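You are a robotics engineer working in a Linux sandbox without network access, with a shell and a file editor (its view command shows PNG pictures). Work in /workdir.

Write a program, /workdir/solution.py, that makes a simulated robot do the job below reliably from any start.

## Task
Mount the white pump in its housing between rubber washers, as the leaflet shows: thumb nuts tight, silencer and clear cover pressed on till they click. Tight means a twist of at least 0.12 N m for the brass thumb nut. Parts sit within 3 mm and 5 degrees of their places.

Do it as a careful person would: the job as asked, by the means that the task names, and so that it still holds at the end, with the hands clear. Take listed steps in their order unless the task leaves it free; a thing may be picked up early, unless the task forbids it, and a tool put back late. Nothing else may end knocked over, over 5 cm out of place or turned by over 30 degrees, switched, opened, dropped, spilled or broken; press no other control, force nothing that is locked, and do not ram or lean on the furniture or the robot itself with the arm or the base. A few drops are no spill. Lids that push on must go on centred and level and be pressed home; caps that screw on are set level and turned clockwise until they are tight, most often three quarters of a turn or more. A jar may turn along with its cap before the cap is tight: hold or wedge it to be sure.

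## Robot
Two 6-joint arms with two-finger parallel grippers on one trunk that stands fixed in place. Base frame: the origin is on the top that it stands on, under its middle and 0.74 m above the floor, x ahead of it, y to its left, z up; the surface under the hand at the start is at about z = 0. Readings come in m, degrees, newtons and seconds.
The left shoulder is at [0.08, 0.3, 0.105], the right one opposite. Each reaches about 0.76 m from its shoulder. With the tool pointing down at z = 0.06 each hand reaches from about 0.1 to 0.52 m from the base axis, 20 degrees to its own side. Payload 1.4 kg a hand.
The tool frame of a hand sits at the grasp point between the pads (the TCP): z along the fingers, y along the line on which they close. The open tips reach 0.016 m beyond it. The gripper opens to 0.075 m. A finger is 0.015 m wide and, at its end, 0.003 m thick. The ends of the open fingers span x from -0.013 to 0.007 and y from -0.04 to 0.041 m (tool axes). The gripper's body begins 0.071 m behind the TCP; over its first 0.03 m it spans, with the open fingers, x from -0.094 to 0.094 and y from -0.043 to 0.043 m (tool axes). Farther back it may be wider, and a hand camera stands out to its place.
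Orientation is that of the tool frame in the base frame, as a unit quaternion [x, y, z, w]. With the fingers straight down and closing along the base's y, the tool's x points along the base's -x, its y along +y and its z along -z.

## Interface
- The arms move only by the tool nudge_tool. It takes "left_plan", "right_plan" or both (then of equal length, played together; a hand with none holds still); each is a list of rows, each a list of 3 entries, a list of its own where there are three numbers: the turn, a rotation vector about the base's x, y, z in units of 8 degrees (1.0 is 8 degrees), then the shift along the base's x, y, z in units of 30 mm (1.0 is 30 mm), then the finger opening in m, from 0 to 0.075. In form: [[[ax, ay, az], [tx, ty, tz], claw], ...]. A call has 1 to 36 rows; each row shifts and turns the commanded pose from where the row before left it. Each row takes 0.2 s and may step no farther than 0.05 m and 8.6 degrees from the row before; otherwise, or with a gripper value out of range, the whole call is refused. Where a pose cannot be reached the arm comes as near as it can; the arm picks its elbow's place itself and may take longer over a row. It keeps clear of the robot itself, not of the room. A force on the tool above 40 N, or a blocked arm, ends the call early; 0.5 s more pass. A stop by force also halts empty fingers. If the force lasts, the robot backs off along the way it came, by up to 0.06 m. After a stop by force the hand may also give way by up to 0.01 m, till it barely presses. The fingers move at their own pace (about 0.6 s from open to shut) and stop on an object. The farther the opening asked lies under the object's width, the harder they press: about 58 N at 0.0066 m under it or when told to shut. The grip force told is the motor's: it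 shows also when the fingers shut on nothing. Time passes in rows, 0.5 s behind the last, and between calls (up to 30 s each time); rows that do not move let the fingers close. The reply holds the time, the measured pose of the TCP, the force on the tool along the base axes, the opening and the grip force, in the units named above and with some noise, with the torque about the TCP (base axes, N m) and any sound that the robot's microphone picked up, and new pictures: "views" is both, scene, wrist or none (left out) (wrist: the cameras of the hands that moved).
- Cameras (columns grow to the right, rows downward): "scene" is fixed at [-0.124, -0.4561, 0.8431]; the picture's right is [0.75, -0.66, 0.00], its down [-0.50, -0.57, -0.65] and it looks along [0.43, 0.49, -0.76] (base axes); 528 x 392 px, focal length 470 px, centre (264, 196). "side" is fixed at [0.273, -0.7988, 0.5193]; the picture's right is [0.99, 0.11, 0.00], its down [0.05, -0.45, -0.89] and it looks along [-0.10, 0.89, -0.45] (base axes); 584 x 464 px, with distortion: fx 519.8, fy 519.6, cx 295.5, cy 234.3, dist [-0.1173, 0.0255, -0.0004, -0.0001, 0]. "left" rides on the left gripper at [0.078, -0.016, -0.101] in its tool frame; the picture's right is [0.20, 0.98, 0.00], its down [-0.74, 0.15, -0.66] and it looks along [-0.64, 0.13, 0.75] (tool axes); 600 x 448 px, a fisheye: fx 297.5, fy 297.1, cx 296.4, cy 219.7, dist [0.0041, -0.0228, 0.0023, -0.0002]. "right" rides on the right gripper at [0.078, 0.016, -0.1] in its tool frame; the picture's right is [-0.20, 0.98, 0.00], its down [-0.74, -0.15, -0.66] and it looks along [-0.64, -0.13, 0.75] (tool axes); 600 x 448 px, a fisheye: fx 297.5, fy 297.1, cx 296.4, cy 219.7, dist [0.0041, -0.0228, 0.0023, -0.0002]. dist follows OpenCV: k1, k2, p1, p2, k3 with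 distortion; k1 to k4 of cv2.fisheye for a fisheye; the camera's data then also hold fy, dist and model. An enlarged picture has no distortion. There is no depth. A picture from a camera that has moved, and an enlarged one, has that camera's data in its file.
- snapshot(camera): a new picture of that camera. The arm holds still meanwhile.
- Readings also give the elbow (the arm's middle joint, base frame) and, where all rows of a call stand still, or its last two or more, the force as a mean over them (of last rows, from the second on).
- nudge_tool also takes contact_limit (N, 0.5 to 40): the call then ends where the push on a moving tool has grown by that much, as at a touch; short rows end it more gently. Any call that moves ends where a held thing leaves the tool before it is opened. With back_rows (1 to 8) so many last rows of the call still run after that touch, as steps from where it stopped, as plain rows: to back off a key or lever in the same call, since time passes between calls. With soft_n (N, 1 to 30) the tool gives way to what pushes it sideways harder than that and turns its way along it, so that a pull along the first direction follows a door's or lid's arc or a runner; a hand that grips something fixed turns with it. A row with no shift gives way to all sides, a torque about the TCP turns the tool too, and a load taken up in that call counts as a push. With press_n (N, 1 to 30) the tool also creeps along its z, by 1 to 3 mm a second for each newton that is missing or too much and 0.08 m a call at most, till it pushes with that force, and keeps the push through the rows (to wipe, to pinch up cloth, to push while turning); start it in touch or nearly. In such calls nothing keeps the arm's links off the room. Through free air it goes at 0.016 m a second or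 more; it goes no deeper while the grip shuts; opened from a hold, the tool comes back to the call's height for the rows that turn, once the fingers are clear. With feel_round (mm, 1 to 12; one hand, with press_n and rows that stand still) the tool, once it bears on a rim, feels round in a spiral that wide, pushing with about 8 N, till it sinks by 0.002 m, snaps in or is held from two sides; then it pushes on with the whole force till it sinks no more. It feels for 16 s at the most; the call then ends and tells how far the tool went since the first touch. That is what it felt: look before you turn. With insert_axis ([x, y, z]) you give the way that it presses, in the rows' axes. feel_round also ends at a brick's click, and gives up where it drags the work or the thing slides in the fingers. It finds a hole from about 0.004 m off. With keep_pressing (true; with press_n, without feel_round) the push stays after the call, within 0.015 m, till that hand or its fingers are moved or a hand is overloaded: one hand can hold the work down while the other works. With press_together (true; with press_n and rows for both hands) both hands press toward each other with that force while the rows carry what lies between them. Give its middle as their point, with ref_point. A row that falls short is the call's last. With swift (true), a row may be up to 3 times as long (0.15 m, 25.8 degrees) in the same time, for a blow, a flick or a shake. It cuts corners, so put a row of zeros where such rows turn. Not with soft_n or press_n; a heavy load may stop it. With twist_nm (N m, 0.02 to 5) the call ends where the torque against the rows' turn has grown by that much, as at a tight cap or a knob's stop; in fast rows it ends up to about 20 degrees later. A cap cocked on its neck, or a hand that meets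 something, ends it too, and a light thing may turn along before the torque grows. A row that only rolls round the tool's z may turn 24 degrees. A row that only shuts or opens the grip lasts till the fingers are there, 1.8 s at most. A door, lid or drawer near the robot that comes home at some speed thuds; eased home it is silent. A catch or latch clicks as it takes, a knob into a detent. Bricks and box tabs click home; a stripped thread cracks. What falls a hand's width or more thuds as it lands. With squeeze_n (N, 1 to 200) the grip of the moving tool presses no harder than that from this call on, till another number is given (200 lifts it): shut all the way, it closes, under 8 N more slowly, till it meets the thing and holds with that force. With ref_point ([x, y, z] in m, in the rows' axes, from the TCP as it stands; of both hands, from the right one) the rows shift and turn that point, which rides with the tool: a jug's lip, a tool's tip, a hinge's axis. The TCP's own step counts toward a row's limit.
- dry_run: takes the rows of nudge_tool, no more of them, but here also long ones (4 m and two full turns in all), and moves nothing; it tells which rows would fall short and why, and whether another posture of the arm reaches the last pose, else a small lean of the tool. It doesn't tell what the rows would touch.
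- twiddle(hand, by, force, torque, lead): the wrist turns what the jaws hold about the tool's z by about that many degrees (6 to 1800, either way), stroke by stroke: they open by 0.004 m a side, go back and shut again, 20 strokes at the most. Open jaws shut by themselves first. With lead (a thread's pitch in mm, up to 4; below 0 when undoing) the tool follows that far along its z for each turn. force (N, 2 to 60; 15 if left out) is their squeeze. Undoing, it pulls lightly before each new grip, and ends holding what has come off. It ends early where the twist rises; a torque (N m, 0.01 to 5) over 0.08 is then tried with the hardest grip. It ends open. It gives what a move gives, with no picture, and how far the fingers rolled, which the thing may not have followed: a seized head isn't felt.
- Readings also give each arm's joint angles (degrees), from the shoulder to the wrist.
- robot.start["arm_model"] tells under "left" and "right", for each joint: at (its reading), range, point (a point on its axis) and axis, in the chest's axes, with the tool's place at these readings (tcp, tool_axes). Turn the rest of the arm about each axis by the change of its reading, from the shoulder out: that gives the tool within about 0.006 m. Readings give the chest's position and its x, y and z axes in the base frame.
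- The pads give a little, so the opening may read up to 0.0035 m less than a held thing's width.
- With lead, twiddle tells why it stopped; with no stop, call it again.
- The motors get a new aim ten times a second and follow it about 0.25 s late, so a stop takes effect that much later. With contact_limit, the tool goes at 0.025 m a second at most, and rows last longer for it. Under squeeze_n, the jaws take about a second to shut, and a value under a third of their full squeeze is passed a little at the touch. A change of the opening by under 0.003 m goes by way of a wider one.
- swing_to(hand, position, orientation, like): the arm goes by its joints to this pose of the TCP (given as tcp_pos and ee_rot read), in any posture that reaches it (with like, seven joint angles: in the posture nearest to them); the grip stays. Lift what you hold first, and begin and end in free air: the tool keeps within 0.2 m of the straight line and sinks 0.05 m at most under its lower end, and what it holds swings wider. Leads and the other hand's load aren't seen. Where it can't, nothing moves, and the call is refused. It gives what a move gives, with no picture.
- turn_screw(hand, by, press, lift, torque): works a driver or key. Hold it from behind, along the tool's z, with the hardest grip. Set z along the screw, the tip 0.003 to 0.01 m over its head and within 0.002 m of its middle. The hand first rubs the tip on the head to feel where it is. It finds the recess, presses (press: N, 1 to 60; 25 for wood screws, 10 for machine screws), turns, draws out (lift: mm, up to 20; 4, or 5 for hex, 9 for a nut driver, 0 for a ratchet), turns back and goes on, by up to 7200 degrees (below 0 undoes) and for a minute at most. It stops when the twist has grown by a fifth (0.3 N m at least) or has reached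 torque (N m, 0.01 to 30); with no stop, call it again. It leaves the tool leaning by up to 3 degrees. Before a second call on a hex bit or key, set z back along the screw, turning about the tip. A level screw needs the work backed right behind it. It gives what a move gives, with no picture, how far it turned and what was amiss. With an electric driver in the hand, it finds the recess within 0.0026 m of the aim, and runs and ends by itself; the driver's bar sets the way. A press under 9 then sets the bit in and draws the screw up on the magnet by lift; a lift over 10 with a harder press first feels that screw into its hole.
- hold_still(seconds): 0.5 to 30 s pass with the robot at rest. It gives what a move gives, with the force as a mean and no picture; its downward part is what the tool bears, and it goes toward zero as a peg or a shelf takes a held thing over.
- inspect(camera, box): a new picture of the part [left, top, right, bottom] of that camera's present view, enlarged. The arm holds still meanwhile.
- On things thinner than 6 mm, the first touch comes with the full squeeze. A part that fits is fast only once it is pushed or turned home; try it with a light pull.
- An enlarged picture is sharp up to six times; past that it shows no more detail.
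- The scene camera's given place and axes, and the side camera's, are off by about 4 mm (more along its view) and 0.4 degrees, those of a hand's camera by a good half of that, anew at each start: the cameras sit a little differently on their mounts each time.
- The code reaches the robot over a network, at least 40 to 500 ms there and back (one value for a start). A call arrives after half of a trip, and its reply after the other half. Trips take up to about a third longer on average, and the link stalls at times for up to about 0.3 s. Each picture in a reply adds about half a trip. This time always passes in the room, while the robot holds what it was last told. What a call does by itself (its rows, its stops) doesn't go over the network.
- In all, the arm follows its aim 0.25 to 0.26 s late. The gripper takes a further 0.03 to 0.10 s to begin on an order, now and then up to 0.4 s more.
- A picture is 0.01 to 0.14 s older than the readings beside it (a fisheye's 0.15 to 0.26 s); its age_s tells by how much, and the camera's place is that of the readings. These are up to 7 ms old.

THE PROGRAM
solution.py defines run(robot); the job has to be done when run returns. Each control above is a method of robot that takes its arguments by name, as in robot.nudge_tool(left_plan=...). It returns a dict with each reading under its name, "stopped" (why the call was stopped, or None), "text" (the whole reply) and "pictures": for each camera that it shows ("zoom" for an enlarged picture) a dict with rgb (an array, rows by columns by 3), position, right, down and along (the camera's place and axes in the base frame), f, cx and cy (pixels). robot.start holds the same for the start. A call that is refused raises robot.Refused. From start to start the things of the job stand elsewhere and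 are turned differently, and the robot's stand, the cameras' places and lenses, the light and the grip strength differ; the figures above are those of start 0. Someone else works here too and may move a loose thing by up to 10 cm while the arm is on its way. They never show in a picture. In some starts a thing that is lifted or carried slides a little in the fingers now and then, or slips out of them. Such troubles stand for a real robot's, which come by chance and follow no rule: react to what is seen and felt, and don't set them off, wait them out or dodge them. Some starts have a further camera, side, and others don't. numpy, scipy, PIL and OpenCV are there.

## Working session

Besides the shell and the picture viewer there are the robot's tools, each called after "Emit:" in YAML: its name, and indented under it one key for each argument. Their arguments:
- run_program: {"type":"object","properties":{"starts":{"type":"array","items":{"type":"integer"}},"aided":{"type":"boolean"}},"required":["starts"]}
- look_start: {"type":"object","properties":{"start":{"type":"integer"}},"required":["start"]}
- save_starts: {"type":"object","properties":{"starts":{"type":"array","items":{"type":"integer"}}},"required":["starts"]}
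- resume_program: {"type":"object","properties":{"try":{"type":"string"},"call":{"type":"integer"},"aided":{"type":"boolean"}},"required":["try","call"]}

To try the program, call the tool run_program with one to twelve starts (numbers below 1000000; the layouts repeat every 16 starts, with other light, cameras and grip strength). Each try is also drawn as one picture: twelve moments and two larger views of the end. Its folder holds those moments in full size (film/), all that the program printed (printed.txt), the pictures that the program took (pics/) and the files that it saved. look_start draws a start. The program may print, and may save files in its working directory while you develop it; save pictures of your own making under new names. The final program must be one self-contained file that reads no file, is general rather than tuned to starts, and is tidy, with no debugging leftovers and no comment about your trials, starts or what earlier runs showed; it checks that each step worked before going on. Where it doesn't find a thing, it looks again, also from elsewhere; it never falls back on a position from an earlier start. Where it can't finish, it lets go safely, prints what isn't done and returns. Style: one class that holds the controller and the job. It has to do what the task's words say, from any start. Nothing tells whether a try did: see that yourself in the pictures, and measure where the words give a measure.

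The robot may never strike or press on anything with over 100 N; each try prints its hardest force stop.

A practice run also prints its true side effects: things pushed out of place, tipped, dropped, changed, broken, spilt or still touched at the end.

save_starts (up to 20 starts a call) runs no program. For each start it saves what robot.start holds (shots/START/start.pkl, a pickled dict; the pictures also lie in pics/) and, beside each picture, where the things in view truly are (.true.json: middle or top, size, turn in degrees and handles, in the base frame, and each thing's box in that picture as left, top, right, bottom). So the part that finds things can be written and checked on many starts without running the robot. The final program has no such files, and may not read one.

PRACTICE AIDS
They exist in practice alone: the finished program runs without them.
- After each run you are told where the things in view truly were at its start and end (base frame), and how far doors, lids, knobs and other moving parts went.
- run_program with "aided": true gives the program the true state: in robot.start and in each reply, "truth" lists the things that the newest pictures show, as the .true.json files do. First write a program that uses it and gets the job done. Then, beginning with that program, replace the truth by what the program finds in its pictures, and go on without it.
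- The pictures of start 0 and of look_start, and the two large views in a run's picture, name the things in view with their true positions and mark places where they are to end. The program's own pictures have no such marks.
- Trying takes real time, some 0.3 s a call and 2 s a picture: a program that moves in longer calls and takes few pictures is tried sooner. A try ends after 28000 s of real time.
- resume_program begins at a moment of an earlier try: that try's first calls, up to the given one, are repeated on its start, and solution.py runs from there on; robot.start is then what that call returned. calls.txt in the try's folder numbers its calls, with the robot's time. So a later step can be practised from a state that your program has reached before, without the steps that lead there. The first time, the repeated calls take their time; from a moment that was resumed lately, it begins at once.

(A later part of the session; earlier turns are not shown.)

View /workdir/tmp/m.png

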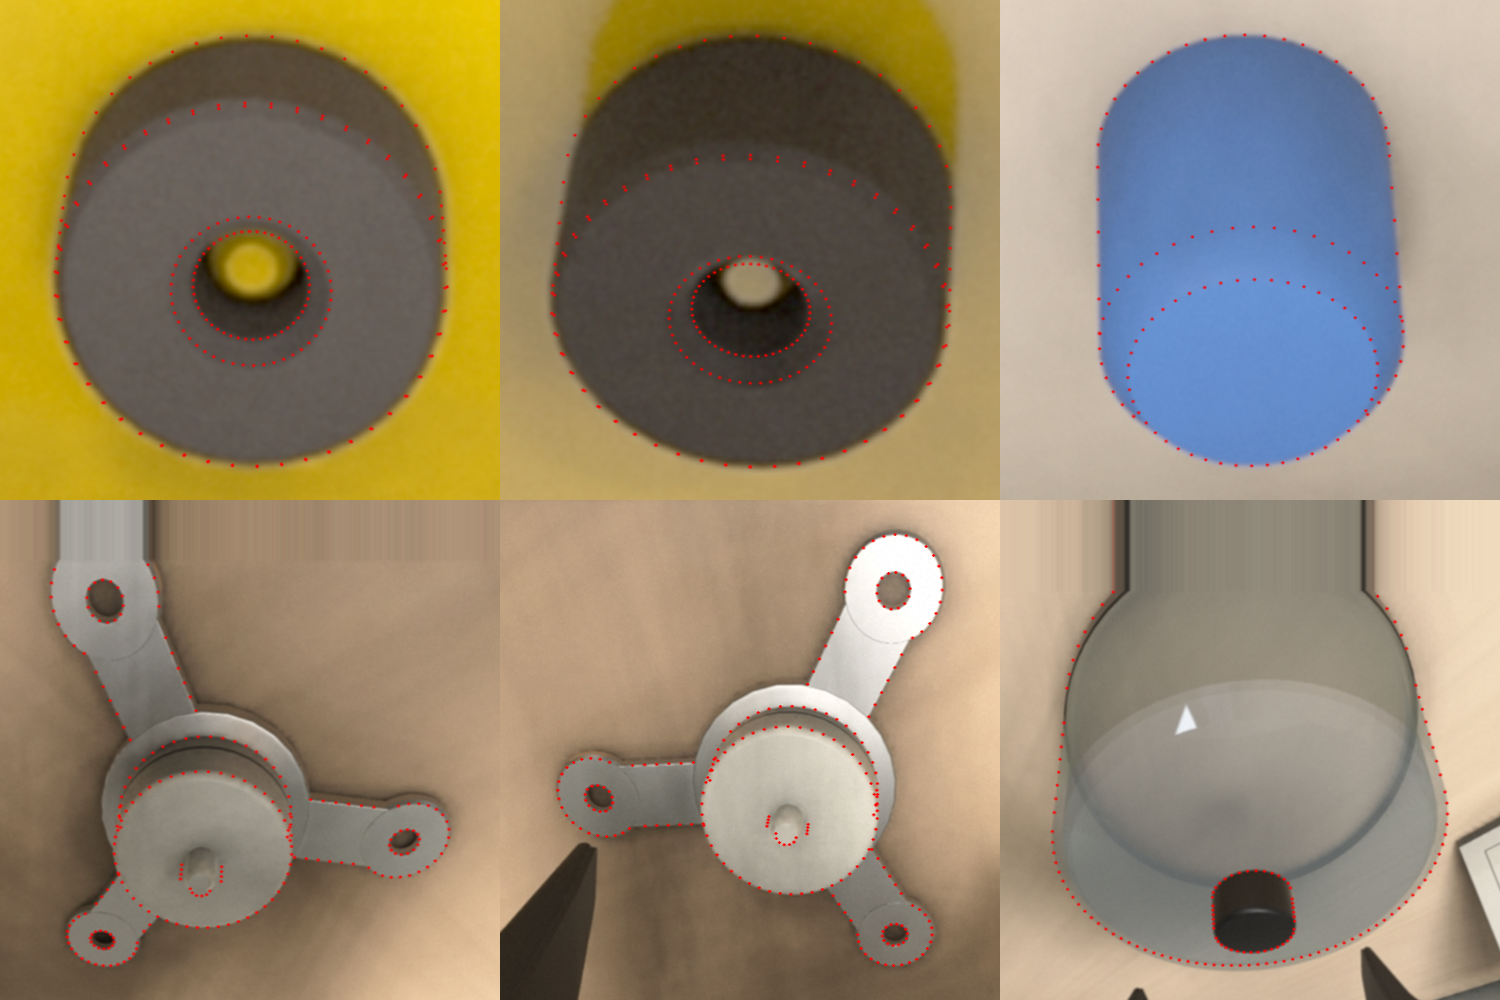

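```bash
cd /workdir; ls -la . src runs tmp | head -100
```

```text
.:
total 92
drwxr-xr-x  9 agent agent 4096 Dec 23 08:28 .
drwxr-xr-x 22 root  root  4096 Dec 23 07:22 ..
drwxr-xr-x  2 agent agent 4096 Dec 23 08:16 __pycache__
-rw-r--r--  1 agent agent 1473 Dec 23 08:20 ba.py
-rw-r--r--  1 agent agent 2670 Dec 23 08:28 dv.py
-rw-r--r--  1 agent agent 4633 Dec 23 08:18 fit0.py
-rw-r--r--  1 agent agent 1914 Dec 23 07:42 kin.py
-rw-r--r--  1 agent agent 3416 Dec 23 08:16 lib.py
-rw-r--r--  1 agent agent  821 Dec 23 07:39 mos.py
drwxr-xr-x  2 agent agent 4096 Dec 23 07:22 pics
drwxr-xr-x  8 agent agent 4096 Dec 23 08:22 runs
drwxr-xr-x 18 agent agent 4096 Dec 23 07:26 shots
-rw-r--r--  1 agent agent 2016 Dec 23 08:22 solution.py
drwxr-xr-x  2 agent agent 4096 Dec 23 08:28 src
drwxr-xr-x  3 agent agent 4096 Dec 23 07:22 start0
-rw-r--r--  1 agent agent  920 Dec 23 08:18 t1.py
-rw-r--r--  1 agent agent 1055 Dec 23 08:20 t2.py
-rw-r--r--  1 agent agent 1263 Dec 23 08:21 t3.py
-rw-r--r--  1 agent agent 1761 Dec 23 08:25 t4.py
-rw-r--r--  1 agent agent 3600 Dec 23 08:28 t5.py
drwxr-xr-x  2 agent agent 4096 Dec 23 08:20 tmp

runs:
total 32
drwxr-xr-x 8 agent agent 4096 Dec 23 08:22 .
drwxr-xr-x 9 agent agent 4096 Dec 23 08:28 ..
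drwxr-xr-x 4 agent agent 4096 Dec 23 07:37 002_start2
drwxr-xr-x 3 agent agent 4096 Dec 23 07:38 003_start2
drwxr-xr-x 4 agent agent 4096 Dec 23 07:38 004_start2
drwxr-xr-x 4 agent agent 4096 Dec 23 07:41 005_start2
drwxr-xr-x 4 agent agent 4096 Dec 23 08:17 006_start2
drwxr-xr-x 4 agent agent 4096 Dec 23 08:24 007_start2

src:
total 28
drwxr-xr-x 2 agent agent 4096 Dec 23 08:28 .
drwxr-xr-x 9 agent agent 4096 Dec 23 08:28 ..
-rw-r--r-- 1 agent agent 1394 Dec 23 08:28 a_geom.py
-rw-r--r-- 1 agent agent 3177 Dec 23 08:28 b_models.py
-rw-r--r-- 1 agent agent 5983 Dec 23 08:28 c_vision.py
-rw-r--r-- 1 agent agent  227 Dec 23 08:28 head.py

tmp:
total 12060
drwxr-xr-x 2 agent agent    4096 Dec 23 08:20 .
drwxr-xr-x 9 agent agent    4096 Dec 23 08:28 ..
-rw-r--r-- 1 agent agent 1448126 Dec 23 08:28 m.png
-rw-r--r-- 1 agent agent 2043350 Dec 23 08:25 m2.png
-rw-r--r-- 1 agent agent    3962 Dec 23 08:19 poses6.pkl
-rw-r--r-- 1 agent agent    4358 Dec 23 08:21 poses6b.pkl
-rw-r--r-- 1 agent agent 2684626 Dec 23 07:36 scenes0.png
-rw-r--r-- 1 agent agent 2757146 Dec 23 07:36 scenes1.png
-rw-r--r-- 1 agent agent  874720 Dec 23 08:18 z11.png
-rw-r--r-- 1 agent agent  854245 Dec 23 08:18 z13.png
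-rw-r--r-- 1 agent agent  829482 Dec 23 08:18 z15.png
-rw-r--r-- 1 agent agent  821390 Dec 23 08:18 z7.png
```

```bash
cd /workdir; cat src/head.py src/a_geom.py src/b_models.py src/c_vision.py
```

```text
from types import SimpleNamespace

import cv2
import numpy as np
from numpy.linalg import inv, norm
from scipy.spatial.transform import Rotation

MM = 0.001
DEG = np.pi / 180
UP = np.array([0.0, 0.0, 1.0])
EDGE_CONTRAST = 0.07


# ---------------------------------------------------------------- rigid motions
def turn(vector):
    """Rotation matrix of a rotation vector."""
    return cv2.Rodrigues(np.array(vector, float))[0]


def turn_vector(matrix):
    return Rotation.from_matrix(matrix).as_rotvec()


def frame(position=(0, 0, 0), rotation=np.eye(3)):
    pose = np.eye(4)
    pose[:3, :3], pose[:3, 3] = rotation, position
    return pose


def upright(position, yaw=0.0):
    return frame(position, turn(UP * yaw))


def carry(pose, points):
    return np.asarray(points) @ pose[:3, :3].T + pose[:3, 3]


def nudged(pose, step):
    """The pose shifted by step[:3] and turned by step[3:] about its own origin."""
    return frame(pose[:3, 3] + step[:3], turn(step[3:]) @ pose[:3, :3])


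def step_between(start, end):
    return np.r_[end[:3, 3] - start[:3, 3], turn_vector(end[:3, :3] @ start[:3, :3].T)]


def raised(pose, height):
    return frame(UP * height) @ pose


def lean_of(pose):
    """Angle between a pose's z axis and the vertical."""
    return np.arccos(min(1.0, abs(pose[2, 2])))


def spread(shift, angle):
    """Covariance of a pose step from standard deviations (one value or three) in m and radians."""
    return np.diag(np.r_[np.broadcast_to(shift, 3), np.broadcast_to(angle, 3)] ** 2)


def heading(angle):
    return np.stack([np.cos(angle), np.sin(angle), np.zeros_like(angle)], -1)


# ---------------------------------------------------------------- outlines
# An outline maps the eye's place in a thing's own frame to rows of: a point on an edge, the edge's direction,
# the outward direction, the polarity (+1 if it is brighter outside, -1 if darker, 0 if unknown) and a weight.
def edge_rows(points, along, outward, polarity=0, weight=1.0):
    rows = np.empty((len(points), 11))
    rows[:, :3], rows[:, 3:6], rows[:, 6:9], rows[:, 9], rows[:, 10] = points, along, outward, polarity, weight
    return rows


def segment(start, end, outward, count, polarity=0):
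    start, end = np.array(start, float), np.array(end, float)
    return edge_rows(start + np.linspace(0.06, 0.94, count)[:, None] * (end - start), end - start, outward, polarity)


def ring(eye, centre, radius, count, polarity=0, side=0):
    """A level circle; side is +1 for the half nearest to the eye and -1 for the far half."""
    outward = heading((np.arange(count) + 0.5) * 2 * np.pi / count)
    points = centre + radius * outward
    return edge_rows(points, np.cross(UP, outward), outward, polarity, side * ((eye - points) * outward).sum(1) >= 0)


def flanks(eye, foot, radius, height, count, polarity=0):
    """The two straight sides of an upright cylinder."""
    toward = (eye - foot)[:2]
    aside = np.arccos(min(1.0, radius / (norm(toward) + 1e-9)))
    sides = heading(np.arctan2(toward[1], toward[0]) + np.array([-aside, aside]))
    return np.vstack([segment(foot + radius * way, foot + radius * way + UP * height, way, count, polarity)
                      for way in sides])


def lathe(eye, profile, count, polarity=0):
    """Edges of a turned body whose profile of (radius, height) runs from its foot up, inward and down its bore."""
    profile = np.array(profile)
    outward = heading((np.arange(count) + 0.5) * 2 * np.pi / count)
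    runs = np.diff(profile, axis=0)
    faces = [rise * outward - widening * UP for widening, rise in runs]
    rows = []
    for i, (radius, height) in enumerate(profile[1:-1]):
        points = radius * outward + UP * height
        below, above = (((eye - points) * face).sum(1) > 0 for face in faces[i:i + 2])
        bore = runs[i + 1, 1] < 0
        rim = (below != above) & ~bore
        rows.append(edge_rows(points, np.cross(UP, outward), outward, polarity * rim,
                              np.where(rim, 1.0, (below | above) * (0.5 if bore else 0.25))))
        if abs(runs[i + 1, 0]) < 1e-9 and not bore:
            rows.append(flanks(eye, UP * height, radius, runs[i + 1, 1], count // 8, polarity))
    return np.vstack(rows)


def unhidden(eye, rows, cylinders):
    """Takes the weight off the rows that upright cylinders (x, y, radius, bottom, top) hide from the eye."""
    rays = eye - rows[:, :3]
    for x, y, radius, bottom, top in cylinders:
        low, high = (np.clip((z - rows[:, 2]) / rays[:, 2], 0, 1) for z in (bottom, top))
        offset = rows[:, :2] - [x, y]
        nearest = np.clip(-(offset * rays[:, :2]).sum(1) / ((rays[:, :2] ** 2).sum(1) + 1e-12), low, high)
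        rows[:, 10] *= (high <= low + 1e-4) | (norm(offset + nearest[:, None] * rays[:, :2], axis=1) > radius)
    return rows


# ---------------------------------------------------------------- pictures
def camera_pose(picture):
    axes = np.c_[picture["right"], picture["down"], picture["along"]]
    return frame(picture["position"], Rotation.from_matrix(axes).as_matrix())


def pixels(picture, points):
    """Where points, given in the camera's frame, fall in a picture."""
    flat = points[..., :2] / np.maximum(points[..., 2:], 1e-4)
    if picture.get("model"):
        radius = norm(flat, axis=-1, keepdims=True) + 1e-9
        k = picture["dist"]
        if picture["model"] == "fisheye":
            angle = np.arctan(radius)
            flat = flat / radius * angle * np.polyval([k[3], k[2], k[1], k[0], 1], angle ** 2)
        else:
            flat = flat * np.polyval([k[4], k[1], k[0], 1], np.minimum(radius, 1.2) ** 2)
    return flat * [picture["f"], picture.get("fy", picture["f"])] + [picture["cx"] - 0.5, picture["cy"] - 0.5]


def sample(image, spots):
    """The image's values at an array of pixel positions; zero outside it."""
    flat = np.clip(spots, -99, 9999).reshape(-1, 2).astype(np.float32)
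    padded = np.pad(flat, ((0, -len(flat) % 1024), (0, 0))).reshape(-1, 1024, 2)
    values = cv2.remap(image, padded, None, cv2.INTER_LINEAR)
    return values.reshape(-1, *image.shape[2:])[:len(flat)].reshape(*spots.shape[:-1], *image.shape[2:])


def edge_view(picture, blockers=(), blur=1.0):
    """The picture with its colour gradients, blanked where convex blockers (camera frame) hide the scene."""
    smooth = cv2.GaussianBlur(picture["rgb"].astype(np.float32), (0, 0), blur)
    hidden = np.zeros(smooth.shape[:2], np.uint8)
    for points in blockers:
        corners = np.clip(pixels(picture, points), -9999, 9999).astype(np.int32)
        cv2.fillConvexPoly(hidden, cv2.convexHull(corners), 1)
    free = 1.0 - cv2.dilate(hidden, np.ones((5, 5), np.uint8)).astype(np.float32)
    gain = (free / np.sqrt(cv2.GaussianBlur(smooth.mean(2), (0, 0), 8) + 10) * blur / 16)[..., None]
    return dict(picture, free=free, gx=cv2.Sobel(smooth, -1, 1, 0) * gain, gy=cv2.Sobel(smooth, -1, 0, 1) * gain)


def drawn(view, outline, pose):
    """The outline samples that a model at this pose (camera frame) shows, with their pixels and outward normals."""
    rows = outline(inv(pose)[:3, 3])
    rows = rows[(rows[:, 10] > 0) & (carry(pose, rows[:, :3])[:, 2] > 0.02)]
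    spots, along, outward = (pixels(view, carry(pose, rows[:, :3] + 1e-4 * way))
                             for way in (0, rows[:, 3:6], rows[:, 6:9]))
    normals = (along - spots)[:, ::-1] * [-1, 1]
    normals /= norm(normals, axis=1, keepdims=True) + 1e-12
    normals *= np.sign((normals * (outward - spots)).sum(1, keepdims=True) + 1e-12)
    return rows, spots, normals


def edge_strength(view, spots, normals, polarity):
    """Gradient across the outline at spots (samples x trials), and how surely that is an edge along the outline."""
    gx, gy = sample(view["gx"], spots), sample(view["gy"], spots)
    nx, ny, polarity = normals[:, :1, None], normals[:, 1:, None], polarity[:, None]
    across, along = gx * nx + gy * ny, gx * ny - gy * nx
    strength = np.sqrt((across ** 2).mean(2)) * (across.sum(2) * polarity >= 0)
    clean = np.maximum(strength - 2 * np.sqrt((along ** 2).mean(2)), 0)
    return strength, clean ** 2 / (clean ** 2 + EDGE_CONTRAST ** 2)


def edge_candidates(view, rows, spots, normals, reach):
    """Offsets along each sample's normal at which the picture has an edge, and their weights."""
    offsets = np.arange(-reach, reach + 1.0)
    strength, sure = edge_strength(view, spots[:, None] + offsets[:, None] * normals[:, None], normals, rows[:, 9])
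    before, here, after = strength[:, :-2], strength[:, 1:-1], strength[:, 2:]
    peak = (here > before) & (here >= after)
    finer = np.where(peak, 0.5 * (before - after) / np.minimum(before - 2 * here + after, -1e-9), 0)
    return offsets[1:-1] + finer, peak * sure[:, 1:-1] * (1 + here)


def fit_outline(view, outline, pose_of, prior, step=np.zeros(6), widths=(4, 3, 2, 1.5, 1, 1)):
    """Finds the step for which a model at pose_of(step) (camera frame) lies on the picture's edges.

    prior is the step's covariance. Returns the step, the picture's information about it, the share of the
    outline in view that met an edge, and the share of the outline that is in view.
    """
    stiffness = inv(prior)
    for width in widths:
        rows, spots, normals = drawn(view, outline, pose_of(step))
        offsets, weights = edge_candidates(view, rows, spots, normals, int(3 * width + 2))
        slopes = np.stack([((pixels(view, carry(pose_of(step + 1e-5 * e), rows[:, :3])) - spots) * normals).sum(1)
                           for e in np.eye(6)], 1) / 1e-5
        change = np.zeros(6)
        for _ in range(4):
            near = weights * np.exp(-0.5 * ((offsets - (slopes @ change)[:, None]) / width) ** 2)
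            total = near.sum(1)
            trust = total / (total + 0.2) * rows[:, 10]
            weighted = slopes.T * trust / (2 * width) ** 2
            information = weighted @ slopes
            pull = weighted @ ((near * offsets).sum(1) / (total + 1e-9))
            change = np.linalg.solve(information + stiffness, pull - stiffness @ step)
        step = step + change
    in_view = (sample(view["free"], spots) * rows[:, 10]).sum()
    return SimpleNamespace(step=step, information=information, score=trust.sum() / (in_view + 5),
                           shown=in_view / (rows[:, 10].sum() + 1e-9))


def scan_outline(view, outline, pose, shifts):
    """How well the outline meets the picture's edges for each shift (camera frame) of a model at pose."""
    rows, _, normals = drawn(view, outline, pose)
    keep = slice(None, None, 1 + len(rows) // 160)
    rows, normals = rows[keep], normals[keep]
    spots = pixels(view, carry(pose, rows[:, :3])[:, None] + shifts)
    return rows[:, 10] @ edge_strength(view, spots, normals, rows[:, 9])[1] / (rows[:, 10].sum() + 1e-9)
```

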